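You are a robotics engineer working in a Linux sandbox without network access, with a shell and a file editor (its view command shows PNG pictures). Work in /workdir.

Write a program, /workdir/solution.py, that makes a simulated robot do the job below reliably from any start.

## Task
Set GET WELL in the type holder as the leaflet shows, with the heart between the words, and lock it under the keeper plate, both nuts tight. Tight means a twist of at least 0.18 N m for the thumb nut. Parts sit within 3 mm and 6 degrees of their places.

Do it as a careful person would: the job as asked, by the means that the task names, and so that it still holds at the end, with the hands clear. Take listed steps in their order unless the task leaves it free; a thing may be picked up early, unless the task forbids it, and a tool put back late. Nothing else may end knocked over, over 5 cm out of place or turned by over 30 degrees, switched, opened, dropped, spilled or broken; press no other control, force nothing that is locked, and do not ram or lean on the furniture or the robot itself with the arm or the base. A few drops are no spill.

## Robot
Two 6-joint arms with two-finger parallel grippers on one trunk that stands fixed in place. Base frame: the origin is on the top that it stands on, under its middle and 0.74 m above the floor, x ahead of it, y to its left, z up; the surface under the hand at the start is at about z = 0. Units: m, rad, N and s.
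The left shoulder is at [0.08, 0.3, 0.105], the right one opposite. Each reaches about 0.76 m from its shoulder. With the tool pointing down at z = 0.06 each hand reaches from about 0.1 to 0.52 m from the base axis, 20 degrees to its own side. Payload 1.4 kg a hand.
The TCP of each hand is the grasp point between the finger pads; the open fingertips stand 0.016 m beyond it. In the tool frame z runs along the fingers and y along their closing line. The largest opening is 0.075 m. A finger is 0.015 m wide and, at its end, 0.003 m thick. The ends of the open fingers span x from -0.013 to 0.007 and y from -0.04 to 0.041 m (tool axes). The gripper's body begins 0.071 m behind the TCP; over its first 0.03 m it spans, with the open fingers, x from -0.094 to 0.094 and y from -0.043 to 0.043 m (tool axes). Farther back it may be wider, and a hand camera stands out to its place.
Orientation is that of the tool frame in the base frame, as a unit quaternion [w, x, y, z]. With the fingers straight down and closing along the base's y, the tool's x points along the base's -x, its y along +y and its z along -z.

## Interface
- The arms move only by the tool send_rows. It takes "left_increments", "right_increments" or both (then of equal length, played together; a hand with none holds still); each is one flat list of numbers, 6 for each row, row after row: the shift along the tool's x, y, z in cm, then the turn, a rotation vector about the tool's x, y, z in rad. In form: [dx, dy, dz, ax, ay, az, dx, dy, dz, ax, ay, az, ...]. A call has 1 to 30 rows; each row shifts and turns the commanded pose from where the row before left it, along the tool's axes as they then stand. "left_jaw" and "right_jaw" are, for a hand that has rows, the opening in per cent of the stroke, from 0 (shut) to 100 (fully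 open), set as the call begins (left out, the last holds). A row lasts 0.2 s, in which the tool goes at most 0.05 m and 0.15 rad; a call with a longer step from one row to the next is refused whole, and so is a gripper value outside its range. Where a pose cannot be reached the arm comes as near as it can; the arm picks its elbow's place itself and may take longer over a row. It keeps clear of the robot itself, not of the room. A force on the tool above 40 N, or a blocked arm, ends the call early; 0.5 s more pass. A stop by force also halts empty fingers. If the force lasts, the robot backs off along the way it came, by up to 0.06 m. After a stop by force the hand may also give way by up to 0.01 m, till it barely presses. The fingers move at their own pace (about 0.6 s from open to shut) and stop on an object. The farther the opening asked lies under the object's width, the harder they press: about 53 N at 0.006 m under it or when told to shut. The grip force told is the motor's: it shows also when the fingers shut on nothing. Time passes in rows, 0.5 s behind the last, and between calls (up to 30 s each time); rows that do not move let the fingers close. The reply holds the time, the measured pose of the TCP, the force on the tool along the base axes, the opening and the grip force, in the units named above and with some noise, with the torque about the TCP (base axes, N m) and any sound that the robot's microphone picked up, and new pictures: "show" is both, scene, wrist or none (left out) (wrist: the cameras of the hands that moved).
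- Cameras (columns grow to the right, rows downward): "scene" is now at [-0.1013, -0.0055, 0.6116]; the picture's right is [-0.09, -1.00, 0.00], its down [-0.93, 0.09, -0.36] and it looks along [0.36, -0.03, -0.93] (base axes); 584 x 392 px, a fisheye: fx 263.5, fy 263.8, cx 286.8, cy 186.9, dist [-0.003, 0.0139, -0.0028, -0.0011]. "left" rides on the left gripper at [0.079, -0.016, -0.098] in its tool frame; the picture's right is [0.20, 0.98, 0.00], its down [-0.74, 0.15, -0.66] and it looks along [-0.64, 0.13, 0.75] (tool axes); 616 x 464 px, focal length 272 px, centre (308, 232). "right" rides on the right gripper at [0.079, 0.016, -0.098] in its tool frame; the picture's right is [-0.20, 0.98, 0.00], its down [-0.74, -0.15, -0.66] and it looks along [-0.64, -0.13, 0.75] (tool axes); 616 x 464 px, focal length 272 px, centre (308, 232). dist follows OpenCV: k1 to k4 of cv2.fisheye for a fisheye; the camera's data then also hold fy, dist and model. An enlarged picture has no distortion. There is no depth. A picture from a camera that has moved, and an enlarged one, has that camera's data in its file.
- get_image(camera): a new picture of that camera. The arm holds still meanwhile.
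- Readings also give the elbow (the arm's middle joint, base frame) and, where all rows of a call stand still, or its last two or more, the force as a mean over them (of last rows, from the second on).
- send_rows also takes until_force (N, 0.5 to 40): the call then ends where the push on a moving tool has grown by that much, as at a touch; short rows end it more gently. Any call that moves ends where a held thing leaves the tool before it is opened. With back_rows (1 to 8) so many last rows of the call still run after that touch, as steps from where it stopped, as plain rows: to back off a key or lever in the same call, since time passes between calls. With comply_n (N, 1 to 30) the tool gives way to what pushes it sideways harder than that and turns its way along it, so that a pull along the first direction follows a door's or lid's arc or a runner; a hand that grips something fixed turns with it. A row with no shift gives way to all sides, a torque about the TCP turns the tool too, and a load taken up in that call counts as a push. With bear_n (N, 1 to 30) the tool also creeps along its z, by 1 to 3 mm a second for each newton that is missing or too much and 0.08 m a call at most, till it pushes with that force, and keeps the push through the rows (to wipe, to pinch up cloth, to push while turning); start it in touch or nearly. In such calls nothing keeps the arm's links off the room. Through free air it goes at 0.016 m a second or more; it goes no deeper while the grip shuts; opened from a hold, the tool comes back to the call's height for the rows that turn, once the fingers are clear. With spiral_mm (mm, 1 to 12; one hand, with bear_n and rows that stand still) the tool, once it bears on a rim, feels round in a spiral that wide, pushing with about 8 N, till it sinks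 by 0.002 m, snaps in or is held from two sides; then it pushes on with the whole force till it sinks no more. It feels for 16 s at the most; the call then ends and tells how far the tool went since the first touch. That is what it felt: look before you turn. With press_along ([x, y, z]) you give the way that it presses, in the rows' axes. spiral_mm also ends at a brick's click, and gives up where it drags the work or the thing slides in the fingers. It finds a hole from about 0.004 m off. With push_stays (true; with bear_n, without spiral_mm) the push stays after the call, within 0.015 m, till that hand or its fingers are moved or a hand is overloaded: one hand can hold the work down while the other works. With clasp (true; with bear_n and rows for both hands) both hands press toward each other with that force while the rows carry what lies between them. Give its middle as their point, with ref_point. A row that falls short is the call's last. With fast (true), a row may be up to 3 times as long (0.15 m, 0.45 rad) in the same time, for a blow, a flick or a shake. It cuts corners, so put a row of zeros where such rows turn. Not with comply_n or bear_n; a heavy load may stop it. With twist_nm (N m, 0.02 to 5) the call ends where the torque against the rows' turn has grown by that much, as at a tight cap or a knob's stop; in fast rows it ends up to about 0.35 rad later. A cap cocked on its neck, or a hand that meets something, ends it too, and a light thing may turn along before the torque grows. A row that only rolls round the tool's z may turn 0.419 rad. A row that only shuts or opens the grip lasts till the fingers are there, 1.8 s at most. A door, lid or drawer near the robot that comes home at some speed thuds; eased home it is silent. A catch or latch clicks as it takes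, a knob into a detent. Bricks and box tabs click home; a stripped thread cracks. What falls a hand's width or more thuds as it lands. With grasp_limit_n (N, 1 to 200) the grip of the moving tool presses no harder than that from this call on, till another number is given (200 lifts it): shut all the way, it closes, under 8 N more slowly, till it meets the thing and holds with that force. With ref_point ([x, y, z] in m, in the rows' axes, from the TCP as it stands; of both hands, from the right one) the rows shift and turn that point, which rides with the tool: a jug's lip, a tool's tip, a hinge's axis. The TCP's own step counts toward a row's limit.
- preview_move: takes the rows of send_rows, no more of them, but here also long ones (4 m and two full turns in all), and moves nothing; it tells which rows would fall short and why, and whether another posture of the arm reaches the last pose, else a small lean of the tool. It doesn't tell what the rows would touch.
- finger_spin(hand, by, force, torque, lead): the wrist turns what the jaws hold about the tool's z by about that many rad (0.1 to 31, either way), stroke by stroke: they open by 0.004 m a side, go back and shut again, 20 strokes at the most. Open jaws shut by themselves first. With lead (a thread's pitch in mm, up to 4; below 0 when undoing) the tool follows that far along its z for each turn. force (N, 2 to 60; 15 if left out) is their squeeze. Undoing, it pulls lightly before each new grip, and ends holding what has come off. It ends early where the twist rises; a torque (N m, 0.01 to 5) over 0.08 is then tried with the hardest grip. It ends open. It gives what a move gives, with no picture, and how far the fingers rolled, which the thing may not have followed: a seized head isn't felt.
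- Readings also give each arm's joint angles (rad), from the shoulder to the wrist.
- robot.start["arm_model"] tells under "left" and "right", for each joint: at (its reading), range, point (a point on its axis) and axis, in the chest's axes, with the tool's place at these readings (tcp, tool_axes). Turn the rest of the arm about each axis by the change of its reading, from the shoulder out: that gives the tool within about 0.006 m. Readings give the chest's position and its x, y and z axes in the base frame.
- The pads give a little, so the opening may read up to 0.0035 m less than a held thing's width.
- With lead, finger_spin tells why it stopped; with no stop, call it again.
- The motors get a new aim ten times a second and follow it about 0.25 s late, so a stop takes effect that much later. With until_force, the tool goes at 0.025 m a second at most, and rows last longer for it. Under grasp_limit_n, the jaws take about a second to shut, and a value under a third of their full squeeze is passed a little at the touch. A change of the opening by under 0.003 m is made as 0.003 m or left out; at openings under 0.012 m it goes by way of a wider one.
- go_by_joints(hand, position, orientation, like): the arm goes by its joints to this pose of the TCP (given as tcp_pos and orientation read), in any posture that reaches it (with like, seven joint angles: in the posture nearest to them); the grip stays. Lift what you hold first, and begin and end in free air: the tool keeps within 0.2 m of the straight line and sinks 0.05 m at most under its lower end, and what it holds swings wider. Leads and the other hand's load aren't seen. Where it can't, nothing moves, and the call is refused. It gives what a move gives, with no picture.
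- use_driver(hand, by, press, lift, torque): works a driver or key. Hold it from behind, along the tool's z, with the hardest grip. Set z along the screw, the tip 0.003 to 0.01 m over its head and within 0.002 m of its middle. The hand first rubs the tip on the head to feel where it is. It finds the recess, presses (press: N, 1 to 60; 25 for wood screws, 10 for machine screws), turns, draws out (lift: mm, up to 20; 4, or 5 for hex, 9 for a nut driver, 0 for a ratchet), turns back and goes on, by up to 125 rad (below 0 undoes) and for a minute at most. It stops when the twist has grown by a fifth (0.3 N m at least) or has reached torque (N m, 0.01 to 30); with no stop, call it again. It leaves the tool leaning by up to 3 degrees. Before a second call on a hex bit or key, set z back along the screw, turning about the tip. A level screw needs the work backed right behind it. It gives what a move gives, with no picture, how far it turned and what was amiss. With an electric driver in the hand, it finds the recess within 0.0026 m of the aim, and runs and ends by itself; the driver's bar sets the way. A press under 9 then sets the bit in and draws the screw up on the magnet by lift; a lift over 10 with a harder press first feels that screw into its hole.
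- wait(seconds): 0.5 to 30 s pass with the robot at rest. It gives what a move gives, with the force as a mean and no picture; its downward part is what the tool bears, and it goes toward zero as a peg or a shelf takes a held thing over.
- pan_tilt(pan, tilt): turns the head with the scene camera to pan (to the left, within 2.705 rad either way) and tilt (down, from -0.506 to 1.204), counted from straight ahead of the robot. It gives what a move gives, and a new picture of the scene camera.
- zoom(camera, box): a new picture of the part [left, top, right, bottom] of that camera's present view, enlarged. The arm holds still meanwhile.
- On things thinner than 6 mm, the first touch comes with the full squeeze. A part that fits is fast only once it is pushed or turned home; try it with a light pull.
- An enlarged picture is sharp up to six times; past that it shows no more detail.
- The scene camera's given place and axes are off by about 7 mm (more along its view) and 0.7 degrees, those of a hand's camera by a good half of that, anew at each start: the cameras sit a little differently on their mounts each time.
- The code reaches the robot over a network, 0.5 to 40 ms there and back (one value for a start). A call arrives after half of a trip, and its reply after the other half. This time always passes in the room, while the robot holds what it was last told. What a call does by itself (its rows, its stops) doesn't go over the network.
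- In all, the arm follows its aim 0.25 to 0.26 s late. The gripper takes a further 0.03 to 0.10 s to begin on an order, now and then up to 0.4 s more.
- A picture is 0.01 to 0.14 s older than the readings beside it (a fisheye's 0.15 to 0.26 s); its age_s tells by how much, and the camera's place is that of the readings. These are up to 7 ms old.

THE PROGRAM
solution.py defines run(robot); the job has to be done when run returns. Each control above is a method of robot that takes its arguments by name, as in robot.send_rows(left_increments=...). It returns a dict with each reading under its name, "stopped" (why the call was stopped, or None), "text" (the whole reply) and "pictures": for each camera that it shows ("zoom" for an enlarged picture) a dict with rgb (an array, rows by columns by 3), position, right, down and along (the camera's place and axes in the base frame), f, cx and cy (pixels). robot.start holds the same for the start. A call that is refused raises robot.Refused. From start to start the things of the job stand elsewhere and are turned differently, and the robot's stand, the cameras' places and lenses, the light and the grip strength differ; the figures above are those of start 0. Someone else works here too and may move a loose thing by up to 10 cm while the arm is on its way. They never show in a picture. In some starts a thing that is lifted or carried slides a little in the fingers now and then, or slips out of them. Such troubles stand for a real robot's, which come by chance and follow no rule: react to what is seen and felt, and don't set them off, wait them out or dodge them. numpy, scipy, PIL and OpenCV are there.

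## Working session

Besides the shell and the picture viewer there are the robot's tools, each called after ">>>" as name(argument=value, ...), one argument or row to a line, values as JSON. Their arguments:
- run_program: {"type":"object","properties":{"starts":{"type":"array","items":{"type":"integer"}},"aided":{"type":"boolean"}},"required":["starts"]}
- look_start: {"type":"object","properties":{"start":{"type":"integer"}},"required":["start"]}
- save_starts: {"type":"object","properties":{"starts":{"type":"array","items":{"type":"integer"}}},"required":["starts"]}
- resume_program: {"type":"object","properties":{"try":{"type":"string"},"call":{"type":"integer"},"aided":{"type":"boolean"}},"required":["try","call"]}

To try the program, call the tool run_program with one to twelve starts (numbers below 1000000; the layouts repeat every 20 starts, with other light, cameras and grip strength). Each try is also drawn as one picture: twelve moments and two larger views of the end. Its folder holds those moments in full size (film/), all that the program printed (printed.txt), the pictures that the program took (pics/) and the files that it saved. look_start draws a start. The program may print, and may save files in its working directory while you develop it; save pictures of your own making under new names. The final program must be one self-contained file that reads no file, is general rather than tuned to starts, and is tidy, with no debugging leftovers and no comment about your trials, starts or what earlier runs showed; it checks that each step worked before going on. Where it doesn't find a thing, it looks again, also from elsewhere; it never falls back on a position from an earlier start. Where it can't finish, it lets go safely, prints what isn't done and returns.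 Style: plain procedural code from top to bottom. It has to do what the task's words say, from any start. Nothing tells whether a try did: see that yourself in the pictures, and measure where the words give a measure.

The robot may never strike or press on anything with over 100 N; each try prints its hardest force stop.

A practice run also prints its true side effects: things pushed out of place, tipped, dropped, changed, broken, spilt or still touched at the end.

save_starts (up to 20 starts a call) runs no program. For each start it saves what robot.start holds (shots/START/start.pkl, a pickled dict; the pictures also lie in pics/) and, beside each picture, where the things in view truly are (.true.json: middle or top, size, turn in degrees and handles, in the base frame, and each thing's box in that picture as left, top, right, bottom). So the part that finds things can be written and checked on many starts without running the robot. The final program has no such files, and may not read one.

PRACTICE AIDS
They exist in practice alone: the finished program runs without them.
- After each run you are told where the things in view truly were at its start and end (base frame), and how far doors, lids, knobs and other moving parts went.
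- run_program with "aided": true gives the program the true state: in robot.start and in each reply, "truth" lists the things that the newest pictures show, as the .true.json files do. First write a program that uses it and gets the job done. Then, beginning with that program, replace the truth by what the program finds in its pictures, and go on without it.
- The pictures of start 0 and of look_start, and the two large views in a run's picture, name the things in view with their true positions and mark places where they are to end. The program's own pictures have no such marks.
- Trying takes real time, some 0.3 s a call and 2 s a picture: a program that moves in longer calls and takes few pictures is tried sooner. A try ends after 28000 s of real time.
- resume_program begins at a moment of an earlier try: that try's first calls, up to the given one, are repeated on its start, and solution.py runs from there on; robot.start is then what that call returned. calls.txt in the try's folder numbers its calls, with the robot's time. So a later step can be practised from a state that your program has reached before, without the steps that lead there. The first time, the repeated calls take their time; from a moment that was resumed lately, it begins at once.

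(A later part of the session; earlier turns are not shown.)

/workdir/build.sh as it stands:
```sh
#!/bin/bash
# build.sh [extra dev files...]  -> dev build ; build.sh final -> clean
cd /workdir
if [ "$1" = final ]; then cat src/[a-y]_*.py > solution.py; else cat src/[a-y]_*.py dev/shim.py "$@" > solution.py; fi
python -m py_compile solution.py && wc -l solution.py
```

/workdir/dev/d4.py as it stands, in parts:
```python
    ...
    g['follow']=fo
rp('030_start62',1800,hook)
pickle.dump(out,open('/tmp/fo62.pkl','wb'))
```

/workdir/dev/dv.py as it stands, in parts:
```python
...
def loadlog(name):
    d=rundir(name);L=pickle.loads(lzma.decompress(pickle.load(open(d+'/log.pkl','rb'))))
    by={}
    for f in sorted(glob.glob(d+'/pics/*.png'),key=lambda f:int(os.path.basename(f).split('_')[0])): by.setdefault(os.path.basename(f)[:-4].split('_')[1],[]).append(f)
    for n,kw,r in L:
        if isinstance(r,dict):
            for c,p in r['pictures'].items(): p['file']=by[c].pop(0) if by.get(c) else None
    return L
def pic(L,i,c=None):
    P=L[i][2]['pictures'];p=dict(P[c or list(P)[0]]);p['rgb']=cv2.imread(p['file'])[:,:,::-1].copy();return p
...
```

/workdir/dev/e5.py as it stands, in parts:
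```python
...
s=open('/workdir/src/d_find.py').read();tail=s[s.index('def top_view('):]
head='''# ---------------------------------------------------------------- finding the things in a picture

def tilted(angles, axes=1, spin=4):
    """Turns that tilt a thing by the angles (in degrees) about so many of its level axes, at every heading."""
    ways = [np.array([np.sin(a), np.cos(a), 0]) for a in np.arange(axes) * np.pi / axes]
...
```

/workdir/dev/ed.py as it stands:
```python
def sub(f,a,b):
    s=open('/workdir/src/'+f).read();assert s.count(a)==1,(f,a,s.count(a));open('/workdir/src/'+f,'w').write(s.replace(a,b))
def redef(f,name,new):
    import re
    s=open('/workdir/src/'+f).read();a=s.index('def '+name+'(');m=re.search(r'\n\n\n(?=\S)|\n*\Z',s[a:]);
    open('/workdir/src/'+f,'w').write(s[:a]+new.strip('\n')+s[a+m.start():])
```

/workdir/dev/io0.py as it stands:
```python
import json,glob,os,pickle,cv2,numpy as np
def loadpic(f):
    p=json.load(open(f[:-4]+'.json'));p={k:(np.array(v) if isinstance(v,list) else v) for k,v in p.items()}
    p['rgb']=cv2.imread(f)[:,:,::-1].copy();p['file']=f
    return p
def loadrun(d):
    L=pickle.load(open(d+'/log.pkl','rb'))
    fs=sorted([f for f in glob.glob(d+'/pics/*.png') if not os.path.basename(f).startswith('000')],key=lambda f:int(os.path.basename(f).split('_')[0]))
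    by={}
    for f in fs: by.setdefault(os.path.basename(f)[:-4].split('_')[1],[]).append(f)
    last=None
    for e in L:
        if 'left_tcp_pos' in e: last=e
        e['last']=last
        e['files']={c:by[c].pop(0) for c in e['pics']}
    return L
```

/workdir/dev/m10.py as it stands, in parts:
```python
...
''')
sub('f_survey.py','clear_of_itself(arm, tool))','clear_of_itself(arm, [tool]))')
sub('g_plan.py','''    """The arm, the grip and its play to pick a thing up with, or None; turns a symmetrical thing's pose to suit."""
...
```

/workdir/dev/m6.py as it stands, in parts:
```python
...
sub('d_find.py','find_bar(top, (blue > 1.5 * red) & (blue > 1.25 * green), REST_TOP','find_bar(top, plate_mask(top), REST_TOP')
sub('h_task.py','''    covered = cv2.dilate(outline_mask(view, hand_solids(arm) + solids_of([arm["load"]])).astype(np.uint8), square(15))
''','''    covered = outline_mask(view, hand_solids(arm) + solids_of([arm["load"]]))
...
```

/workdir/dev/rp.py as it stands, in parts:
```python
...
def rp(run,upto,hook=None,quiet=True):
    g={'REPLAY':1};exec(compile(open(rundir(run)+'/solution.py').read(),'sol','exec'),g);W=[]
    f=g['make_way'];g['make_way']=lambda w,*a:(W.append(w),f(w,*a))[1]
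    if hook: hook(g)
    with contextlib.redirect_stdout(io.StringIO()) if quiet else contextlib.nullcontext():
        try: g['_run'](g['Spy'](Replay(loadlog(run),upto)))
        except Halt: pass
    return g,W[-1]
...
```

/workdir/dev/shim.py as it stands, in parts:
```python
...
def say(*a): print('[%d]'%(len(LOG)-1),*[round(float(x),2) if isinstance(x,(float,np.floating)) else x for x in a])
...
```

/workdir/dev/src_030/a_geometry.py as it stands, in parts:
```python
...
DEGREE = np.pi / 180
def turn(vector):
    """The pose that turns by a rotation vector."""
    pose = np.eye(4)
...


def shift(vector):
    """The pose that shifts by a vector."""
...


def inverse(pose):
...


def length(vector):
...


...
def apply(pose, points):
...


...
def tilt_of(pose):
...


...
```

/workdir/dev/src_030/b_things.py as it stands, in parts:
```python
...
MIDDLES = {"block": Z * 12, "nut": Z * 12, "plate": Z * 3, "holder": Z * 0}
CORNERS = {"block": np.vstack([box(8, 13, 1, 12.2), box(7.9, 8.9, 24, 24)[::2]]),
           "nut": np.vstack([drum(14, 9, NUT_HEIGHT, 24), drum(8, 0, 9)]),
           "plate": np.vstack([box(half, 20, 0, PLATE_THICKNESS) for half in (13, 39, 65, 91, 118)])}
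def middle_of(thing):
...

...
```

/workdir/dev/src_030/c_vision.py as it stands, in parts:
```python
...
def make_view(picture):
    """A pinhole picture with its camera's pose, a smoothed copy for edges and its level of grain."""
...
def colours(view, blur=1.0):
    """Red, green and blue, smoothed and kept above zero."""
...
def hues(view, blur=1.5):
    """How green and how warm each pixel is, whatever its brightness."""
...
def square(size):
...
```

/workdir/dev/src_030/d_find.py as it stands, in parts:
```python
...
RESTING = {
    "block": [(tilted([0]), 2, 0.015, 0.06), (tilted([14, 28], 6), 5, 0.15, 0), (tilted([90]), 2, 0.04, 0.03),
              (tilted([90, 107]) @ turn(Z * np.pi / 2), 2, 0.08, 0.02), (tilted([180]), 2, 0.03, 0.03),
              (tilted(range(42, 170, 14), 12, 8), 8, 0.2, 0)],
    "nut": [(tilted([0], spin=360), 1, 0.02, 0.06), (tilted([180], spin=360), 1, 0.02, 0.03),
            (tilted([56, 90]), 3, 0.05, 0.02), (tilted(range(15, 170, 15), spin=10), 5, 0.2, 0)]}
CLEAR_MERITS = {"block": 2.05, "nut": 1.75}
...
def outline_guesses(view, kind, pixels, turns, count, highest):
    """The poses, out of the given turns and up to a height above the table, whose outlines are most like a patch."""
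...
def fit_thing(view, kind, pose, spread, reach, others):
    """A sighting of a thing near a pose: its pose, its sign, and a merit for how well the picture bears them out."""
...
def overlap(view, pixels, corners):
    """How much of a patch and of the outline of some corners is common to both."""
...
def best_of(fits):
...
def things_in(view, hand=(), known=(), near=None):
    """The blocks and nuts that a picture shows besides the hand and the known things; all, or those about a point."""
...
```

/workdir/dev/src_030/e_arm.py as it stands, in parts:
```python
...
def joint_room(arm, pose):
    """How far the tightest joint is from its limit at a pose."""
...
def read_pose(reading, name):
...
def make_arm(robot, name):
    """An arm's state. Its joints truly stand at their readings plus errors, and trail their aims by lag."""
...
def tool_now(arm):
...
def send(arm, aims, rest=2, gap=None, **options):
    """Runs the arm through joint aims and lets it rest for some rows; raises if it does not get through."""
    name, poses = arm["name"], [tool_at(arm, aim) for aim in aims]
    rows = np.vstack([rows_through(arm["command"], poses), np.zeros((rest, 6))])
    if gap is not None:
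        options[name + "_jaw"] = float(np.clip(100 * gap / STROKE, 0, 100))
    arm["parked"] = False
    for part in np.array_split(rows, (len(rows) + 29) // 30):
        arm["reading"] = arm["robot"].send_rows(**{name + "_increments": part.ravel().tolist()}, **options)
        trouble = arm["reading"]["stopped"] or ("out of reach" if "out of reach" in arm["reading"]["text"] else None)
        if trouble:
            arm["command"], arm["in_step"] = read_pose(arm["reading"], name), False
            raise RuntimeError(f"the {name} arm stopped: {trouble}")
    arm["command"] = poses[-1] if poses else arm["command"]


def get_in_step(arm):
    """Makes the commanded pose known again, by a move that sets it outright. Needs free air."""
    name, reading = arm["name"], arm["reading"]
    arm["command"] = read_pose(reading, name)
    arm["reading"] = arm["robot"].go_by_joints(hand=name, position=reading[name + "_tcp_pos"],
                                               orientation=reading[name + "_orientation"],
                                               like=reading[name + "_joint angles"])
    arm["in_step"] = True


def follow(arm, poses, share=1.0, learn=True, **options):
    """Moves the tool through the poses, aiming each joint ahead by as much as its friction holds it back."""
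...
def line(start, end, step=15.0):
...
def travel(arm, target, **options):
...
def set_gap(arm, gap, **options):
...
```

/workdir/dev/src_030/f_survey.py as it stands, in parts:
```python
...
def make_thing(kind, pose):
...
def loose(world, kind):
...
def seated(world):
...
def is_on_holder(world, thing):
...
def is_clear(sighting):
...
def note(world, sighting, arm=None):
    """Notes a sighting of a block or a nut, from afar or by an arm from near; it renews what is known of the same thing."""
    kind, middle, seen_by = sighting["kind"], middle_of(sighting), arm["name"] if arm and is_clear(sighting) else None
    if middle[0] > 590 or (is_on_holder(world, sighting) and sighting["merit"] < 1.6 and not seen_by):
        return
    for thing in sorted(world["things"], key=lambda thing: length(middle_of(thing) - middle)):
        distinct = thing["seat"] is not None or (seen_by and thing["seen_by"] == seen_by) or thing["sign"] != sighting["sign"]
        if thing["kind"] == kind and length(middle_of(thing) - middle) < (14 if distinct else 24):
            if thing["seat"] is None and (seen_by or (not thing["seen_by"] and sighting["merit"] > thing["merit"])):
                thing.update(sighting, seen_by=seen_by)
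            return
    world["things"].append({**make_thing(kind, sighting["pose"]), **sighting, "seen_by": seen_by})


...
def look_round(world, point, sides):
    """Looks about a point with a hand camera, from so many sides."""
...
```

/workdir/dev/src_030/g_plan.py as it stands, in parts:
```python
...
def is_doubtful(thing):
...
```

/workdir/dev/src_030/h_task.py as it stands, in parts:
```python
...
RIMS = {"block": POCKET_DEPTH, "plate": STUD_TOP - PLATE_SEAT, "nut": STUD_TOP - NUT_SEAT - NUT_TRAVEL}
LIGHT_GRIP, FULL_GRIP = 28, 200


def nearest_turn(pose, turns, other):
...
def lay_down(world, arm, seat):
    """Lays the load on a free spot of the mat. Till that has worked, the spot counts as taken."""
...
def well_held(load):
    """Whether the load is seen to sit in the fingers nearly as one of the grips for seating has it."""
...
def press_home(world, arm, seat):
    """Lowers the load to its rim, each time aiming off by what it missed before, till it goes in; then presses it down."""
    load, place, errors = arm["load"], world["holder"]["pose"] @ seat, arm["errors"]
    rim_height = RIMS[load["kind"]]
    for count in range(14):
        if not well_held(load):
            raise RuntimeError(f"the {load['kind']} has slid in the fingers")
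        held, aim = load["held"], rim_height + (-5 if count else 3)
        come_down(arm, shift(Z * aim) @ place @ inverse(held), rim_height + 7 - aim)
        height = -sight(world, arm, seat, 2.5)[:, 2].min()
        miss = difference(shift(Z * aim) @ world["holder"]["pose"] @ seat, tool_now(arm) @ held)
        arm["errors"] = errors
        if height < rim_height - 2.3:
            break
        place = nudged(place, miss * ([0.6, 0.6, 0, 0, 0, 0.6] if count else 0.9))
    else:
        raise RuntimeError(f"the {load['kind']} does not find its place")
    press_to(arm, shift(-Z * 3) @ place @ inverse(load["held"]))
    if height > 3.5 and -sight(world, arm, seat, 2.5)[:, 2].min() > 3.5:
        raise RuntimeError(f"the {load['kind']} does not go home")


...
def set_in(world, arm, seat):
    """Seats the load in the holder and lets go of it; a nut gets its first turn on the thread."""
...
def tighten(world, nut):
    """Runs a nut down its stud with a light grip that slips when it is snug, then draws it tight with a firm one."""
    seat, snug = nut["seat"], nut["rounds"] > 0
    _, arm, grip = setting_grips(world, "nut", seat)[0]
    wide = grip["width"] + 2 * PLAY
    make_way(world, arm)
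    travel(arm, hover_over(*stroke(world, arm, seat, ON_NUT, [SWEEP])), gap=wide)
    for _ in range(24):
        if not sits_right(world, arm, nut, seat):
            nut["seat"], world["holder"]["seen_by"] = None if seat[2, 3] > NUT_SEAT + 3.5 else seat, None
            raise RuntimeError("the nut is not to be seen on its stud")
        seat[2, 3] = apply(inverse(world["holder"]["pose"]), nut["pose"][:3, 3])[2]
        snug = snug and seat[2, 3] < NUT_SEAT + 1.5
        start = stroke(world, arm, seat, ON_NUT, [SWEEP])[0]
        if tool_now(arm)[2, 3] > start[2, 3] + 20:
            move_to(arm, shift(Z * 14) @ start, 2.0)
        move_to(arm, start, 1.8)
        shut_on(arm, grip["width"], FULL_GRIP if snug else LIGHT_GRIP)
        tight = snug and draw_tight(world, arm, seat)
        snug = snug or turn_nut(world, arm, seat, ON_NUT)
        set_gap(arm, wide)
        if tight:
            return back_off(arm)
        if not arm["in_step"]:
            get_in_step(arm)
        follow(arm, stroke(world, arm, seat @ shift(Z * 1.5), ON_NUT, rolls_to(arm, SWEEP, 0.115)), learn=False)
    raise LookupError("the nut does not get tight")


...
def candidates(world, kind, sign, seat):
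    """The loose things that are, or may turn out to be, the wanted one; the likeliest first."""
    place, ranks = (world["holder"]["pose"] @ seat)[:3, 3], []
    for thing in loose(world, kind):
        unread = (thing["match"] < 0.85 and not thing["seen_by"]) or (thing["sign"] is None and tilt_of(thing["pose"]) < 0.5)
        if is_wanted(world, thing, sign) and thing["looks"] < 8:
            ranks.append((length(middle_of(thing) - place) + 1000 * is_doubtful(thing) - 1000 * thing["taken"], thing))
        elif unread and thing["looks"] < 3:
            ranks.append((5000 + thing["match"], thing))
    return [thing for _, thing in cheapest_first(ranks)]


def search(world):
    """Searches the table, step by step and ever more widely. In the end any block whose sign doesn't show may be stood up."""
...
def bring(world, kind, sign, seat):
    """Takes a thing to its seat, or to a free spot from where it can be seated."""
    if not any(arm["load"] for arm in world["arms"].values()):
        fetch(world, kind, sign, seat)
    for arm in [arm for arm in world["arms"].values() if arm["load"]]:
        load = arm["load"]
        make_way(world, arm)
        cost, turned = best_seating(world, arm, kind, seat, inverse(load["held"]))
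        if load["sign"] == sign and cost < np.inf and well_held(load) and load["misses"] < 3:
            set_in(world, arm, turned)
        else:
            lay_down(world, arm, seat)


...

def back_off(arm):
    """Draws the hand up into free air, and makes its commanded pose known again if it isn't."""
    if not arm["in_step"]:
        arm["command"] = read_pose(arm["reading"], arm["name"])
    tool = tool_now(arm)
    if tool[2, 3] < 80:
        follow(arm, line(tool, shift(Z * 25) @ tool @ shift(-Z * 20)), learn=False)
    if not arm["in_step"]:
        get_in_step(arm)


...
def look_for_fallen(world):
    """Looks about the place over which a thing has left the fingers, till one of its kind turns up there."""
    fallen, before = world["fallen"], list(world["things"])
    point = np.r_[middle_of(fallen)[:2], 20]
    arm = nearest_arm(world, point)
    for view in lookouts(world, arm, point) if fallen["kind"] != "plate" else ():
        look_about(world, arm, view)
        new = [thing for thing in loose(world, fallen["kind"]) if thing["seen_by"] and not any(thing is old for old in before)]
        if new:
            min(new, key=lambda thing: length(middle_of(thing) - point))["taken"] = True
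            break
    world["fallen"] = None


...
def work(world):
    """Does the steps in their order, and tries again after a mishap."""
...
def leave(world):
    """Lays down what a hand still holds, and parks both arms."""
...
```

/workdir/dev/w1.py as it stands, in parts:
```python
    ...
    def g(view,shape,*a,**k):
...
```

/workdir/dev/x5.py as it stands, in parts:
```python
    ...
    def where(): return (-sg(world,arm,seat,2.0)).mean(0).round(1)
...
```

```bash
cd /workdir/dev && python3 - <<'E'
import pickle,numpy as np,re,collections
from dv import *
np.set_printoptions(precision=0,suppress=True,linewidth=220,formatter={'float':lambda x:'%4.0f'%x})
o=pickle.load(open('/tmp/fo62.pkl','rb'))
for n,a,l,miss,lag,L,e in o:
    if a=='right' and (340<n<830) and (l or n%4==0): print(n,int(l),'miss',miss,'cmd-now',lag)
L=loadlog('030_start62')
C=collections.defaultdict(list)
for i,(n,kw,r) in enumerate(L):
    if n=='send_rows' and isinstance(r,dict):
        for l in r['text'].split('\n'):
            k=re.sub(r'[-\d.]+','#',l)
            C[k].append(i)
for k,v in C.items(): print(len(v),k[:250],v[:8])
E
```

```text
341 1 miss [   2    7   -5    2   -0   -0] cmd-now [   5  -20  -16   11  -10   -9]
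343 1 miss [   2   -9    5   -6    2    1] cmd-now [   4   13   12   -5    3    2]
352 0 miss [  10  -52  -43   87  -21   -7] cmd-now [  -4   63   63 -101   25   10]
364 0 miss [  20  -44  -50   38   30  -17] cmd-now [ -14   55   71  -52  -26   20]
376 0 miss [  32  -45  -55  -14   79  -32] cmd-now [ -27   56   75    1  -75   35]
388 0 miss [   5   14  -11    7   -9   -5] cmd-now [  -9  -30   -7    5   14    8]
389 1 miss [   1   -3    1   -4    5   -2] cmd-now [   3   11  -15   14  -14   -6]
392 0 miss [   9   -7  -25    3    8   -9] cmd-now [  -5   18   45  -17   -4   12]
404 0 miss [  27  -40  -47  -29   41  -19] cmd-now [ -22   50   67   16  -37   22]
416 0 miss [  35  -37  -55  -86  102  -23] cmd-now [ -30   48   75   72  -97   26]
428 0 miss [ -15  -10   -9   94  -50   -9] cmd-now [  19   21   29 -107   54   12]
435 1 miss [   6   13    4   -2   -4   -8] cmd-now [  -9  -27   13   -9    6   10]
436 1 miss [   3   -0    3   -0   -0   -5] cmd-now [ -11  -22  -20   13    6   12]
448 0 miss [   3  -48  -40   83  -49   -3] cmd-now [   2   59   55  -94   54   15]
460 0 miss [  -1  -52  -33   59  -64   -1] cmd-now [   5   63   49  -70   70   13]
472 0 miss [   0  -48  -39   46  -76    0] cmd-now [   4   59   54  -57   81   12]
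483 1 miss [   2   -1    1   -4   -3    0] cmd-now [ -11    8   12   -5   -8   -6]
486 1 miss [   4   -2    4   -3    3   -2] cmd-now [ -13   10    7   -2  -10   -3]
489 1 miss [  -4   -9    7   -2   -3    4] cmd-now [  -8  -14  -26   15   -5    5]
491 1 miss [   1   -7    5   -0   -0    5] cmd-now [   2   -7    1   -2   -6  -10]
494 1 miss [  -1   -5   -3    4   -1    0] cmd-now [   3   13    5   -5    4   -7]
495 1 miss [  -2   -2  -10    8   -1    1] cmd-now [   3   12   12  -11    4   -8]
496 1 miss [   1   -4    6   -4   -1   -0] cmd-now [   2   16    3   -4    6   -7]
498 1 miss [  -0   -1   -1   -1   -4    1] cmd-now [   1   14    4   -3    8   -6]
499 1 miss [  -2    2   -3    5   -2   -1] cmd-now [   3   11    7   10    9   -6]
502 1 miss [  -1    2    2   -4   -0    1] cmd-now [   2  -13  -24   15    9   -8]
504 1 miss [  -1   -6    3    1    5   -2] cmd-now [   2   18    1   -3  -13   12]
516 0 miss [   5  -82  -60  107  -24   -6] cmd-now [  -2   99   67 -111   33   17]
528 0 miss [   2  -78  -62  110  -45    1] cmd-now [   0   95   69 -114   53   11]
540 0 miss [  -2  -66  -77  116  -62    3] cmd-now [   4   83   84 -120   70    9]
550 1 miss [  -3   13  -14   17    1   -2] cmd-now [  -8    1   18  -20  -11   12]
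556 0 miss [   8  -71  -77  123  -15   -9] cmd-now [  -6   78   90 -136   24   21]
568 0 miss [   4  -73  -71  121  -24   -6] cmd-now [  -2   80   84 -134   32   17]
580 0 miss [   1  -78  -62  111  -42   -3] cmd-now [   1   85   76 -124   51   15]
592 0 miss [  -1  -80  -59  104  -61    6] cmd-now [   3   87   73 -117   70    5]
596 1 miss [   2   -1   -7   -6    2    1] cmd-now [ -11    7   17   -5  -12    9]
597 1 miss [  -0   -2    1   -4    0    3] cmd-now [ -10    9   15   18  -12    7]
600 0 miss [   4  -28  -37   48    0   -5] cmd-now [  -1   38   53  -57    8   15]
612 0 miss [   6  -82  -61   99  -24   -2] cmd-now [  -4   91   77 -107   33   12]
624 0 miss [   5  -76  -65  101  -43   -0] cmd-now [  -3   86   80 -109   51   10]
636 0 miss [   3  -84  -53   90  -60    2] cmd-now [  -0   94   68  -98   69    8]
644 1 miss [   8   -5    7   -3   -3   -6] cmd-now [ -17   12    5   -3   -7    1]
647 1 miss [   5   -0   -1   -2    4   -2] cmd-now [ -17   10    7   -1  -11   11]
648 1 miss [   2    1    2    1    1   -1] cmd-now [ -19    8    6   15  -11   12]
651 1 miss [  -0    2   -2    3   -4    3] cmd-now [ -13  -14  -21   12   -5    9]
653 1 miss [  -1   -4    4   -4   -5   -2] cmd-now [ -16   12  -24   16   11   12]
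656 1 miss [   3   -3   -1    2   -0    2] cmd-now [  -3   12    5   -3    8   11]
657 1 miss [  -3    2  -10    8    0   -2] cmd-now [ -12    7   13   -9    8    2]
658 1 miss [   5   -2    3   -5   -1    0] cmd-now [  -5   11    7   -1   10   12]
660 1 miss [  -2    3   -6    2    2   -2] cmd-now [  -2    5   11   -3    9    3]
661 1 miss [  -1   -0   -1   -2    1   -1] cmd-now [  -2    6   11   -2    9   13]
662 1 miss [   1    0    1    2    2   -1] cmd-now [  -3    6   10   13    8   13]
663 1 miss [   2    0    2    0   -4   -2] cmd-now [  -5  -14    8   -4   -7   15]
664 1 miss [   0   -2   -0    1    2    2] cmd-now [  -4  -12  -23   -5    9   13]
667 1 miss [  -2   -3    7   -4   -0    2] cmd-now [  -3  -10  -30   17   11   12]
669 1 miss [   0   -9   -4    5    5   -5] cmd-now [  -4   15   10   -8  -11   17]
672 0 miss [   2  -33  -33   49   -0   -2] cmd-now [  -5   44   44  -58   10   18]
684 0 miss [   5  -82  -60  105  -22   -5] cmd-now [  -8   94   70 -113   32   21]
696 0 miss [   3  -78  -66  109  -31   -4] cmd-now [  -6   89   76 -118   40   19]
708 0 miss [  -0  -72  -71  109  -43    2] cmd-now [  -3   84   82 -118   52   13]
715 1 miss [   0    6  -16    6    0    0] cmd-now [ -13    3   22  -12   -9   14]
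724 0 miss [  10  -76  -70   92   -8   -5] cmd-now [ -13   83   87 -103   17   19]
736 0 miss [   6  -69  -78   87  -15   -3] cmd-now [  -9   76   95  -98   24   17]
748 0 miss [   3  -70  -78   76  -34    1] cmd-now [  -6   77   95  -87   43   14]
760 0 miss [  -6   19  -32    8   54    6] cmd-now [   2  -31    4    8    8   -3]
761 1 miss [   1   16  -27    8    3    0] cmd-now [ -14  -11   40  -16  -11   13]
764 1 miss [   3   14  -15    0    0   -0] cmd-now [ -15  -26   37  -11  -11   13]
765 1 miss [   2    3   -2    6   -0    1] cmd-now [ -16  -29   32   10  -11   12]
768 0 miss [   4  -26  -39   52    1   -4] cmd-now [  -7   25   69  -66    9   17]
780 0 miss [   8  -78  -62  106  -20  -13] cmd-now [ -11   77   93 -120   30   26]
792 0 miss [   8  -77  -65  108  -36   -8] cmd-now [ -12   75   95 -122   46   21]
804 0 miss [   9  -75  -63  100  -59   -6] cmd-now [ -13   74   94 -114   68   20]
812 1 miss [  26   -2   11  -13   -4  -18] cmd-now [ -41   -2   15    2   -5   21]
815 1 miss [  15   -6    1   -1    3  -17] cmd-now [ -40    2   16   -2   -7   34]
816 1 miss [   8    4   -2    0    7  -13] cmd-now [ -40   -3   17   -3  -15   40]
817 1 miss [   8   -2    2   -2   -1   -4] cmd-now [ -43   -0   15   14  -11   44]
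820 1 miss [  -3   -7   -1   -4   -0    3] cmd-now [ -36  -20  -17   18   10   36]
822 1 miss [   1   -7    2    0   -2   -5] cmd-now [ -38    3  -16   14    9   18]
825 1 miss [  -1   -4   -4    5    1    4] cmd-now [ -36    3   18   -6    8   36]
826 1 miss [  -1    2   -2    1    1   -4] cmd-now [ -35   -3   16   -4    7   20]
828 1 miss [   5   -5   -3    2    1   -0] cmd-now [ -26    3   17   -5    6   36]
829 1 miss [  -1   -2    2   -2   -2   -3] cmd-now [ -36    3   15   -2   -9   21]
816 time: # [3, 4, 7, 9, 11, 13, 15, 17]
816 left_tcp_pos: [#, #, #] [3, 4, 7, 9, 11, 13, 15, 17]
816 left_orientation: [#, #, #, #] [3, 4, 7, 9, 11, 13, 15, 17]
816 left_force: [#, #, #] [3, 4, 7, 9, 11, 13, 15, 17]
793 left_mean force: [#, #, #] [3, 4, 7, 9, 11, 13, 15, 17]
816 left_ft_torque: [#, #, #] [3, 4, 7, 9, 11, 13, 15, 17]
816 left_finger_gap: # [3, 4, 7, 9, 11, 13, 15, 17]
816 left_gripper_force: # [3, 4, 7, 9, 11, 13, 15, 17]
816 left_joint angles: [#, #, #, #, #, #, #] [3, 4, 7, 9, 11, 13, 15, 17]
816 left_elbow: [#, #, #] [3, 4, 7, 9, 11, 13, 15, 17]
816 right_tcp_pos: [#, #, #] [3, 4, 7, 9, 11, 13, 15, 17]
816 right_orientation: [#, #, #, #] [3, 4, 7, 9, 11, 13, 15, 17]
816 right_force: [#, #, #] [3, 4, 7, 9, 11, 13, 15, 17]
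793 right_mean force: [#, #, #] [3, 4, 7, 9, 11, 13, 15, 17]
816 right_ft_torque: [#, #, #] [3, 4, 7, 9, 11, 13, 15, 17]
816 right_finger_gap: # [3, 4, 7, 9, 11, 13, 15, 17]
816 right_gripper_force: # [3, 4, 7, 9, 11, 13, 15, 17]
816 right_joint angles: [#, #, #, #, #, #, #] [3, 4, 7, 9, 11, 13, 15, 17]
816 right_elbow: [#, #, #] [3, 4, 7, 9, 11, 13, 15, 17]
790 right joints allow a turn about the tool's z of: [#, #] [3, 21, 24, 26, 28, 30, 32, 34]
816 chest position: [#, #, #] [3, 4, 7, 9, 11, 13, 15, 17]
816 chest axes: [[#, #, #], [#, #, #], [#, #, #]] [3, 4, 7, 9, 11, 13, 15, 17]
816 head pan, tilt: [#, #] [3, 4, 7, 9, 11, 13, 15, 17]
26 left joints allow a turn about the tool's z of: [#, #] [4, 7, 9, 11, 13, 15, 17, 19]
3 stopped in row # (right hand): the held thing left the tool; the commanded pose is now the measured one [109, 155, 1772]
```

```bash
cd /workdir/dev && cat > d5.py <<'E'
# collect things_in calls of a run: d5.py RUN [upto]
from rp import *
run=sys.argv[1];out=[]
def hook(g):
    f=g['things_in']
    def ti(view,hand=(),known=(),near=None):
        r=f(view,hand,known,near);n=len(g['LOG'])-1
        if near is not None: out.append(dict(run=run,call=n,pose=view['pose'],hand=list(hand),known=[{k:v for k,v in t.items() if k!='grip'} for t in known],near=near,old=[dict(x) for x in r]))
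        return r
    g['things_in']=ti
rp(run,int(sys.argv[2]) if len(sys.argv)>2 else 9999,hook)
os.makedirs('reg',exist_ok=True);pickle.dump(out,open('reg/%s.pkl'%run,'wb'));print(run,len(out))
E
export OMP_NUM_THREADS=1 OPENBLAS_NUM_THREADS=1
(python3 d5.py 030_start62 350; python3 d5.py 030_start60; python3 d5.py 030_start66) > /tmp/r1.txt 2>&1 &
(python3 d5.py 030_start68; python3 d5.py 030_start65;  python3 d5.py 030_start61) > /tmp/r2.txt 2>&1 &
sleep 560; cat /tmp/r1.txt /tmp/r2.txt
```

```text
030_start62 31
030_start60 38
030_start66 23
030_start68 67
030_start65 27
030_start61 31
```

```bash
cd /workdir/dev && cat ed.py && cat > d6.py <<'E'
# regression of things_in on near views: d6.py part nparts [only unclear]
from dv import *
import time
out=[o for f in sorted(glob.glob('reg/*.pkl')) for o in pickle.load(open(f,'rb'))];Ls={};tt=0
if len(sys.argv)>3: out=[o for o in out if sys.argv[3] in o['run']]
out=out[int(sys.argv[1])::int(sys.argv[2])]
def ds(t): return '%s:%s %s t%.0f s%.2f m%.2f'%(t['kind'][0],t['sign'],middle_of(t).round().astype(int),tilt_of(t['pose'])/DEGREE,t['score'],t['merit'])
for o in out:
    L=Ls.get(o['run']) or Ls.setdefault(o['run'],loadlog(o['run']))
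    v=make_view(pic(L,o['call']));v['pose']=o['pose'];t0=time.time();new=things_in(v,o['hand'],o['known'],o['near']);dt=time.time()-t0;tt+=dt
    same=lambda a,b:a['kind']==b['kind'] and a['sign']==b['sign'] and length(middle_of(a)-middle_of(b))<2.5 and abs(tilt_of(a['pose'])-tilt_of(b['pose']))<.12
    lost=[ds(a) for a in o['old'] if not any(same(a,b) for b in new)];got=[ds(b) for b in new if not any(same(a,b) for a in o['old'])]
    weak=[ds(b) for b in new if not is_clear(b)]
    if lost or got or weak or dt>8: print(o['run'][-7:],o['call'],'lost',lost,'got',got,'weak',weak,'%.1fs'%dt,flush=True)
print(len(out),tt)
E
export OMP_NUM_THREADS=1 OPENBLAS_NUM_THREADS=1
python3 d6.py 0 2 > /tmp/r1.txt 2>&1 & python3 d6.py 1 2 > /tmp/r2.txt 2>&1; wait; cat /tmp/r1.txt /tmp/r2.txt
```

```text
def sub(f,a,b):
    s=open('/workdir/src/'+f).read();assert s.count(a)==1,(f,a,s.count(a));open('/workdir/src/'+f,'w').write(s.replace(a,b))
def redef(f,name,new):
    import re
    s=open('/workdir/src/'+f).read();a=s.index('def '+name+'(');m=re.search(r'\n\n\n(?=\S)|\n*\Z',s[a:]);
    open('/workdir/src/'+f,'w').write(s[:a]+new.strip('\n')+s[a+m.start():])
start62 116 lost [] got [] weak ['b:None [319 -59  20] t79 s0.60 m1.42'] 5.4s
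start62 118 lost [] got [] weak ['b:None [318 -59  20] t78 s0.62 m1.43'] 5.5s
start68 96 lost [] got [] weak ['b:G [255  39  17] t0 s0.33 m1.45'] 1.3s
109 84.83087134361267
start62 126 lost [] got [] weak ['n:None [315 -84  17] t55 s0.78 m1.32'] 5.7s
start68 85 lost [] got [] weak ['b:G [256  38  19] t0 s0.39 m1.47'] 1.6s
108 79.48358821868896
```

```bash
cd /workdir/dev && cp -r ../src src_pre31 && python3 - <<'E'
from ed import *
redef('d_find.py','colour_masks','''
def colour_masks(view, kind):
    """Masks of what may be a block's brass, without and with its glints, or a nut's dark grey at several limits of brightness."""
    scale = view["f"] / view["pose"][2, 3]
    red, green, blue = colours(view, 1.0 if kind == "block" else 1.5)
    if kind == "block":
        yellow = np.log(np.maximum(green, 0.75 * red) / blue)
        brass = (yellow > np.clip(np.median(yellow), 0, 0.3) + 0.33) & (red > 0.6 * green)
        masks = [cv2.morphologyEx(mask.astype(np.uint8), cv2.MORPH_OPEN, square(0.6 * scale))
                 for mask in (brass, brass | ((green > 215) & (yellow > 0.1)))]
        return [cv2.morphologyEx(mask, cv2.MORPH_CLOSE, square(1.5 * scale)) > 0 for mask in masks]
    greenness, warmth = hues(view)
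    grey = (greenness < 0.12) & (np.abs(warmth) < 0.45)
    masks = [green < np.where(grey, limit, share * limit) for share in (0, 0.3) for limit in (110, 80, 58, 42)]
    return [cv2.morphologyEx(mask.astype(np.uint8), cv2.MORPH_OPEN, square(3 * scale + 1)) > 0 for mask in masks]
''')
redef('d_find.py','fit_patch','''
def fit_patch(view, kind, pixels, others):
    """The block or nut that a patch shows, in whatever way it rests; from near, also on top of other things."""
    def rated(guess, spread, bonus):
        fit = fit_thing(view, kind, guess, spread, 1.3 if kind == "block" else 8, others)
        return {**fit, "merit": fit["merit"] + overlap(view, pixels, apply(fit["pose"], CORNERS[kind])) - 0.9 + bonus}

    fits, near = [], view["pose"][2, 3] < 400
    for highest, (turns, count, sway, bonus) in itertools.product((0, 40) if near else (0,), RESTING[kind][:6 if near else -1]):
        fits += [rated(guess, [4, 4, 3 + highest / 20, sway, sway, 0.15], bonus - highest / 1000)
                 for guess in outline_guesses(view, kind, pixels, turns, count, highest)]
        if best_of(fits)["merit"] > CLEAR_MERITS[kind]:
            break
    for count in (5, 2) if near and kind == "block" else ():
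        if best_of(fits)["merit"] > 1.68:
            break
        for fit, way in itertools.product(sorted(fits, key=lambda fit: -fit["merit"])[:count], (X, Y, Z, -X, -Y, -Z)):
            guess = fit["pose"] @ shift(MIDDLES[kind]) @ turn(0.17 * way) @ shift(-MIDDLES[kind])
            fits.append(rated(guess, [4, 4, 6, 0.15, 0.15, 0.15], -0.03))
    return best_of(fits)
''')
E
export OMP_NUM_THREADS=1 OPENBLAS_NUM_THREADS=1
python3 d6.py 0 2 > /tmp/r1.txt 2>&1 & python3 d6.py 1 2 > /tmp/r2.txt 2>&1; wait; cat /tmp/r1.txt /tmp/r2.txt
```

```text
start62 116 lost ['b:None [319 -59  20] t79 s0.60 m1.42'] got ['b:None [314 -65  31] t87 s0.77 m1.63'] weak [] 2.4s
start62 118 lost ['b:None [318 -59  20] t78 s0.62 m1.43'] got ['b:None [314 -65  31] t87 s0.77 m1.64'] weak [] 2.2s
start62 123 lost [] got ['b:None [314 -64  30] t88 s0.80 m1.67'] weak [] 11.2s
start68 96 lost ['b:G [255  39  17] t0 s0.33 m1.45'] got ['b:G [256  39  19] t1 s0.65 m1.70'] weak [] 2.8s
109 91.793536901474
start60 204 lost ['b:None [ 347 -320   16] t178 s0.64 m1.52'] got ['b:None [ 345 -321   19] t179 s0.84 m1.66'] weak [] 11.8s
start62 122 lost [] got [] weak [] 11.4s
start62 126 lost [] got ['b:None [315 -64  30] t88 s0.79 m1.64'] weak ['n:None [315 -84  17] t55 s0.78 m1.32'] 13.1s
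start62 171 lost ['b:None [ 279 -356   13] t89 s0.62 m1.62'] got ['b:None [ 279 -357   16] t89 s0.71 m1.65'] weak [] 2.8s
start68 542 lost [] got [] weak [] 11.9s
108 108.9935359954834
```

```bash
cd /workdir/runs && python3 - <<'E'
import glob,re,collections,numpy as np
H=collections.defaultdict(list)
for f in sorted(glob.glob('030_*/printed.txt'))+sorted(glob.glob('022_*/printed.txt')):
    if '62' in f: continue
    kind=None;seq=[]
    for l in open(f):
        m=re.search(r'\] grip (\w+):',l)
        if m: kind=m[1]
        m=re.search(r'sight \[([^\]]*)\]',l)
        if m:
            v=[float(x) for x in m[1].split()];z=-min(v[2::3]);rim={'block':7,'plate':17,'nut':6}[kind];H[kind].append((round(z-rim,1),f[:11],l[:6]))
for k,v in H.items():
    print(k,np.histogram([x[0] for x in v],np.arange(-20,36,2))[0]);print([x for x in v if 5<x[0]<19])
E
```

```text
block [  0   0   0   0   0   0  15 142  35  57  59 103  15   0   0   0   1   0
   0   1   5  46  93  39   8   0   1]
[(5.2, '030_start73', '[270] '), (5.6, '022_start53', '[255] '), (13.6, '022_start58', '[109] ')]
plate [ 1 17  2  0  0  0  0 20  0  5  9  9  0  0  0  0  0  0  0  1  4  7  7  3
  0  0  0]
[]
nut [ 0  0  0  0  0  0  0 39  2 25 10 22  8  2  0  0  0  0  0  2  5  8 22 17
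  4  0  0]
[(6.4, '022_start43', '[676] '), (5.9, '022_start49', '[1347]'), (5.3, '022_start58', '[853] '), (7.1, '022_start58', '[1022]')]
```

```bash
cd /workdir/dev && python3 - <<'E'
from ed import *
sub('f_survey.py','''    if middle[0] > 590 or (is_on_holder(world, sighting) and sighting["merit"] < 1.6 and not seen_by):
        return
''','''    unsure = sighting["merit"] < 1.6 and not seen_by and (arm is None or kind == "nut")
    if middle[0] > 590 or (unsure and is_on_holder(world, sighting)):
        return
''')
sub('h_task.py','''        if height < rim_height - 2.3:
            break
''','''        if height < rim_height - 2.3:
            break
        if height > aim + 11:
            load["misses"] = MOST_MISSES
            raise RuntimeError(f"something lies in the way of the {load['kind']}")
''')
sub('h_task.py','''LIGHT_GRIP, FULL_GRIP = 28, 200
''','''LIGHT_GRIP, FULL_GRIP = 28, 200
MOST_MISSES = 3
''')
sub('h_task.py','''            ranks.append((length(middle_of(thing) - place) + 1000 * is_doubtful(thing) - 1000 * thing["taken"], thing))
''','''            order = is_doubtful(thing) - thing["taken"] - 3 * is_on_holder(world, thing)
            ranks.append((1000 * order + length(middle_of(thing) - place), thing))
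''')
sub('h_task.py','''    """The loose things that are, or may turn out to be, the wanted one; the likeliest first."""''','''    """The loose things that are, or may turn out to be, the wanted one; first what lies on the holder, then the likeliest."""''')
sub('h_task.py','''    """Takes a thing to its seat, or to a free spot from where it can be seated."""''','''    """Takes a thing to its seat, or to a free spot from where it can be seated. A seat that won't take it is looked over."""''')
sub('h_task.py','''well_held(load) and load["misses"] < 3:
            set_in(world, arm, turned)
        else:
            lay_down(world, arm, seat)
''','''well_held(load) and load["misses"] < MOST_MISSES:
            return set_in(world, arm, turned)
        lay_down(world, arm, seat)
        if load["misses"] >= MOST_MISSES:
            look_round(world, apply(world["holder"]["pose"], seat[:3, 3]), 3)
''')
redef('h_task.py','back_off','''
def back_off(arm):
    """Draws the hand up into free air, and makes sure of its commanded pose, which a stop or a hard push may have shifted."""
    if not arm["in_step"]:
        arm["command"] = read_pose(arm["reading"], arm["name"])
    tool = tool_now(arm)
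    if tool[2, 3] < 80:
        follow(arm, line(tool, shift(Z * 25) @ tool @ shift(-Z * 20)), learn=False)
    get_in_step(arm)
''')
sub('h_task.py','''till one of its kind turns up there."""''','''till one like it turns up there."""''')
sub('h_task.py','''        new = [thing for thing in loose(world, fallen["kind"]) if thing["seen_by"] and not any(thing is old for old in before)]
''','''        new = [thing for thing in loose(world, fallen["kind"]) if thing["seen_by"] and not any(thing is old for old in before)
               and len({thing["sign"], fallen["sign"]} - {None}) < 2]
''')
E
grep -n "def order\|order = " ../src/*.py; python3 - <<'E'
import numpy as np
try: print(np.bool_(True)-True)
except Exception as e: print(e)
E
```

```text
../src/h_task.py:368:            order = is_doubtful(thing) - thing["taken"] - 3 * is_on_holder(world, thing)
numpy boolean subtract, the `-` operator, is not supported, use the bitwise_xor, the `^` operator, or the logical_xor function instead.
```

```bash
cd /workdir/dev && python3 - <<'E'
from ed import *
sub('h_task.py','''            order = is_doubtful(thing) - thing["taken"] - 3 * is_on_holder(world, thing)
            ranks.append((1000 * order + length(middle_of(thing) - place), thing))
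''','''            rank = 1000 * is_doubtful(thing) - 1000 * thing["taken"] - 3000 * is_on_holder(world, thing)
            ranks.append((rank + length(middle_of(thing) - place), thing))
''')
from dv import *
import collections
C=collections.Counter()
for d in sorted(glob.glob('/workdir/runs/0[123]*/log.pkl')):
    L=pickle.loads(lzma.decompress(pickle.load(open(d,'rb'))))
    for i,(n,kw,r) in enumerate(L):
        if n=='go_by_joints': C['gbj']+=1
        if n=='go_by_joints' and not isinstance(r,str):
            h=kw['hand'];m=1000*length(np.array(r[h+'_tcp_pos'])-kw['position'])
            if m>8 or r.get('stopped'): print(d[14:26],i,'moved %.1f'%m,r.get('stopped'))
        if isinstance(r,str): print(d[14:26],i,n,r[:150])
print(C)
E
```

```text
Counter({'gbj': 306})
```

```bash
cd /workdir && cat > dev/x11.py <<'E'
def experiment(robot):
    global set_in,steps
    holder=make_thing("holder",np.eye(4))
    w={"robot":robot,"arms":{n:make_arm(robot,n) for n in ("left","right")},"holder":holder,"things":[holder],"fallen":None}
    rng=np.random.default_rng(int(1e4*abs(robot.start['left_tcp_pos'][2]+robot.start['right_tcp_pos'][2]*7)));done=set()
    orig=set_in;old=steps;steps=lambda:old()[:16]
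    def fake(world,arm,seat):
        k=round(seat[0,3])
        if k not in done:
            done.add(k)
            s=(rng.uniform(-25,30),rng.uniform(-12,12),rng.uniform(42,75),rng.uniform(-.5,.5),rng.uniform(-.3,.3))
            tool=world['holder']['pose']@shift([seat[0,3]+s[0],s[1],s[2]])@turn(Z*s[3])@turn(Y*s[4])@inverse(arm['load']['held'])
            if joint_room(arm,tool)<0.02: tool=world['holder']['pose']@shift([seat[0,3]+s[0],s[1],s[2]])@inverse(arm['load']['held'])
            travel(arm,tool)
            set_gap(arm,40);set_gap(arm,0);say('======== DROP',arm['load']['sign'],np.round(s,2))
            raise RuntimeError('dropped')
        return orig(world,arm,seat)
    set_in=fake
    try: work(w);print('DONE')
    except LookupError as e: print('FAILED',e)
    leave(w)
E
./build.sh dev/w1.py dev/x11.py && python3 -c "import solution"
```

```text
2187 solution.py
```

>>> run_program(
  starts=[62,3,8,10],
)

```text
start 62: the program ran to its end; ended at 1651 s after 1268 calls; force stops 0; side effects: none; picture: runs/031_start62/film.png
truly, at the start (base frame, m): type holder middle [0.31, -0.066, 0.026], turned -84.0 degrees; letter g block middle [0.163, 0.115, 0.013], turned -104.0 degrees; letter e block middle [0.162, -0.291, 0.013], turned 30.0 degrees; letter t block middle [0.285, 0.286, 0.019], turned 159.0 degrees; heart block middle [0.302, -0.433, 0.019], turned -85.0 degrees; letter w block middle [0.521, 0.003, 0.019], turned 20.0 degrees; letter e block middle [0.214, 0.174, 0.019], turned -61.0 degrees; letter l block middle [0.275, -0.373, 0.019], turned -105.0 degrees; letter l block middle [0.381, 0.261, 0.019], turned 166.0 degrees; keeper plate middle [0.425, -0.08, 0.018], turned -90.0 degrees; thumb nut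 middle [0.395, 0.19, 0.015], turned -90.0 degrees; thumb nut middle [0.395, -0.35, 0.015], turned -90.0 degrees; letter c block middle [0.32, -0.28, 0.019], turned -83.0 degrees; letter f block middle [0.32, 0.12, 0.019], turned -90.0 degrees; gingham middle [0.298, 0.464, 0.024], its own corners [[0.328, 0.561, 0.003], [0.226, 0.501, 0.001], [0.268, 0.524, 0.027], [0.417, 0.381, 0.001]], 22% lying open; plate rest middle [0.425, -0.08, 0.011], turned -90.0 degrees
truly, at the end (base frame, m): type holder middle [0.31, -0.066, 0.026], turned -84.0 degrees; letter g block middle [0.303, 0.002, 0.029], turned -83.0 degrees; letter e block middle [0.313, -0.095, 0.029], turned -84.0 degrees; letter t block middle [0.307, -0.036, 0.029], turned -84.0 degrees; heart block middle [0.309, -0.056, 0.029], turned -84.0 degrees; letter w block middle [0.311, -0.076, 0.029], turned -84.0 degrees; letter e block middle [0.305, -0.017, 0.029], turned -84.0 degrees; letter l block middle [0.317, -0.134, 0.029], turned -84.0 degrees; letter l block middle [0.315, -0.115, 0.029], turned -84.0 degrees; keeper plate middle [0.425, -0.08, 0.018], turned -90.0 degrees; thumb nut middle [0.395, 0.19, 0.015], turned -90.0 degrees; thumb nut middle [0.395, -0.35, 0.015], turned -90.0 degrees; gingham middle [0.298, 0.464, 0.024], its own corners [[0.328, 0.561, 0.003], [0.226, 0.501, 0.001], [0.268, 0.524, 0.027], [0.417, 0.381, 0.001]], 22% lying open; letter c block middle [0.32, -0.28, 0.019], turned -83.0 degrees; letter f block middle [0.32, 0.12, 0.019], turned -90.0 degrees

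start 3: the program ran to its end; ended at 3433 s after 1914 calls; force stops 0; side effects: none; picture: runs/031_start3/film.png
truly, at the start (base frame, m): type holder middle [0.305, -0.13, 0.026], turned -90.0 degrees; letter g block middle [0.457, 0.071, 0.019], turned -130.0 degrees; letter e block middle [0.162, -0.464, 0.013], turned -8.0 degrees; letter t block middle [0.423, 0.211, 0.019], turned -117.0 degrees; letter w block middle [0.473, -0.32, 0.019], turned -117.0 degrees; letter e block middle [0.363, 0.093, 0.019], turned -1.0 degrees; letter l block middle [0.471, -0.393, 0.019], turned 176.0 degrees; letter l block middle [0.242, 0.057, 0.019], turned -67.0 degrees; keeper plate middle [0.425, -0.13, 0.018], turned -90.0 degrees; thumb nut middle [0.395, 0.14, 0.015], turned -90.0 degrees; thumb nut middle [0.395, -0.4, 0.015], turned -90.0 degrees; letter c block middle [0.32, -0.33, 0.019], turned -83.0 degrees; gingham middle [0.298, 0.414, 0.024], its own corners [[0.328, 0.511, 0.003], [0.226, 0.451, 0.001], [0.268, 0.474, 0.027], [0.417, 0.331, 0.001]], 22% lying open; plate rest middle [0.425, -0.13, 0.011], turned -90.0 degrees; project board middle [0.475, -0.13, 0.003], turned -90.0 degrees; letter f block middle [0.32, 0.07, 0.019], turned -90.0 degrees
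truly, at the end (base frame, m): type holder middle [0.305, -0.13, 0.026], turned -90.0 degrees; letter g block middle [0.305, -0.06, 0.03], turned -90.0 degrees; letter e block middle [0.305, -0.078, 0.031], turned -90.0 degrees; letter t block middle [0.256, -0.35, 0.019], turned 120.0 degrees; heart block middle [0.261, -0.484, 0.019], turned -101.0 degrees; letter w block middle [0.473, -0.32, 0.019], turned -117.0 degrees; letter e block middle [0.305, -0.099, 0.03], turned -90.0 degrees; letter l block middle [0.471, -0.393, 0.019], turned 176.0 degrees; letter l block middle [0.242, 0.057, 0.019], turned -66.0 degrees; keeper plate middle [0.425, -0.13, 0.018], turned -90.0 degrees; thumb nut middle [0.395, 0.14, 0.015], turned -90.0 degrees; thumb nut middle [0.395, -0.4, 0.015], turned -90.0 degrees; gingham middle [0.298, 0.414, 0.024], its own corners [[0.328, 0.511, 0.003], [0.226, 0.451, 0.001], [0.268, 0.474, 0.027], [0.417, 0.331, 0.001]], 22% lying open; letter c block middle [0.32, -0.33, 0.019], turned -83.0 degrees

start 8: the program ran to its end; ended at 972 s after 710 calls; force stops 0; side effects: none; picture: runs/031_start8/film.png
truly, at the start (base frame, m): type holder middle [0.309, -0.176, 0.026], turned -97.0 degrees; letter g block middle [0.194, 0.214, 0.019], turned 112.0 degrees; letter e block middle [0.358, -0.463, 0.019], turned -79.0 degrees; letter t block middle [0.143, 0.051, 0.013], turned -54.0 degrees; letter w block middle [0.5, -0.338, 0.019], turned -147.0 degrees; letter e block middle [0.168, 0.142, 0.008], turned -30.0 degrees; letter l block middle [0.324, 0.023, 0.019], turned -86.0 degrees; keeper plate middle [0.425, -0.13, 0.018], turned -90.0 degrees; thumb nut middle [0.395, 0.14, 0.015], turned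 -90.0 degrees; thumb nut middle [0.395, -0.4, 0.015], turned -90.0 degrees; letter c block middle [0.32, -0.33, 0.019], turned -83.0 degrees; gingham middle [0.298, 0.414, 0.024], its own corners [[0.328, 0.511, 0.003], [0.226, 0.451, 0.001], [0.268, 0.474, 0.027], [0.417, 0.331, 0.001]], 22% lying open; plate rest middle [0.425, -0.13, 0.011], turned -90.0 degrees; project board middle [0.475, -0.13, 0.003], turned -90.0 degrees; letter f block middle [0.32, 0.07, 0.019], turned -90.0 degrees; leaflet middle [0.656, -0.13, 0.139], turned -90.0 degrees
truly, at the end (base frame, m): type holder middle [0.309, -0.176, 0.026], turned -96.0 degrees; letter g block middle [0.317, -0.108, 0.029], turned -97.0 degrees; letter e block middle [0.314, -0.128, 0.029], turned -96.0 degrees; letter t block middle [0.278, -0.225, 0.031], turned 179.0 degrees; heart block middle [0.288, -0.493, 0.019], turned -87.0 degrees; letter w block middle [0.5, -0.338, 0.019], turned -147.0 degrees; letter e block middle [0.234, -0.071, 0.014], turned 93.0 degrees; letter l block middle [0.172, -0.342, 0.013], turned -82.0 degrees; letter l block middle [0.324, 0.023, 0.019], turned -86.0 degrees; keeper plate middle [0.425, -0.13, 0.018], turned -90.0 degrees; thumb nut middle [0.395, 0.14, 0.015], turned -90.0 degrees; thumb nut middle [0.395, -0.4, 0.015], turned -90.0 degrees; gingham middle [0.298, 0.414, 0.024], its own corners [[0.328, 0.511, 0.003], [0.226, 0.451, 0.001], [0.268, 0.474, 0.027], [0.417, 0.331, 0.001]], 22% lying open; letter c block middle [0.32, -0.33, 0.019], turned -83.0 degrees

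start 10: the program ran to its end; ended at 1569 s after 1000 calls; force stops 0; side effects: none; picture: runs/031_start10/film.png
truly, at the start (base frame, m): type holder middle [0.236, -0.177, 0.026], turned -82.0 degrees; letter g block middle [0.166, 0.108, 0.019], turned -9.0 degrees; letter e block middle [0.283, -0.428, 0.019], turned -84.0 degrees; letter t block middle [0.124, 0.146, 0.017], turned -71.0 degrees; letter w block middle [0.469, -0.13, 0.019], turned 120.0 degrees; letter e block middle [0.413, 0.184, 0.019], turned 46.0 degrees; letter l block middle [0.343, -0.469, 0.019], turned 159.0 degrees; letter l block middle [0.312, 0.187, 0.019], turned -64.0 degrees; keeper plate middle [0.373, -0.141, 0.018], turned -89.0 degrees; thumb nut middle [0.337, 0.128, 0.015], turned -89.0 degrees; thumb nut middle [0.349, -0.411, 0.015], turned -89.0 degrees; letter c block middle [0.273, -0.343, 0.019], turned -82.0 degrees; plate rest middle [0.373, -0.141, 0.011], turned -89.0 degrees; project board middle [0.423, -0.14, 0.003], turned -89.0 degrees; gingham middle [0.248, 0.414, 0.024], its own corners [[0.278, 0.511, 0.003], [0.176, 0.451, 0.001], [0.218, 0.474, 0.027], [0.367, 0.331, 0.001]], 22% lying open; leaflet middle [0.604, -0.136, 0.139], turned -89.0 degrees
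truly, at the end (base frame, m): type holder middle [0.236, -0.177, 0.026], turned -82.0 degrees; letter g block middle [0.226, -0.109, 0.029], turned -82.0 degrees; letter e block middle [0.354, -0.104, 0.019], turned -88.0 degrees; letter t block middle [0.232, -0.148, 0.029], turned -82.0 degrees; heart block middle [0.234, -0.167, 0.029], turned -82.0 degrees; letter w block middle [0.237, -0.186, 0.029], turned -82.0 degrees; letter e block middle [0.229, -0.128, 0.029], turned -82.0 degrees; letter l block middle [0.343, -0.469, 0.019], turned 159.0 degrees; letter l block middle [0.312, 0.187, 0.019], turned -64.0 degrees; keeper plate middle [0.389, -0.142, 0.018], turned -96.0 degrees; thumb nut middle [0.337, 0.128, 0.015], turned -89.0 degrees; thumb nut middle [0.349, -0.411, 0.015], turned -89.0 degrees; gingham middle [0.248, 0.414, 0.024], its own corners [[0.278, 0.511, 0.003], [0.176, 0.451, 0.001], [0.218, 0.474, 0.027], [0.367, 0.331, 0.001]], 22% lying open; letter c block middle [0.273, -0.343, 0.019], turned -82.0 degrees
```

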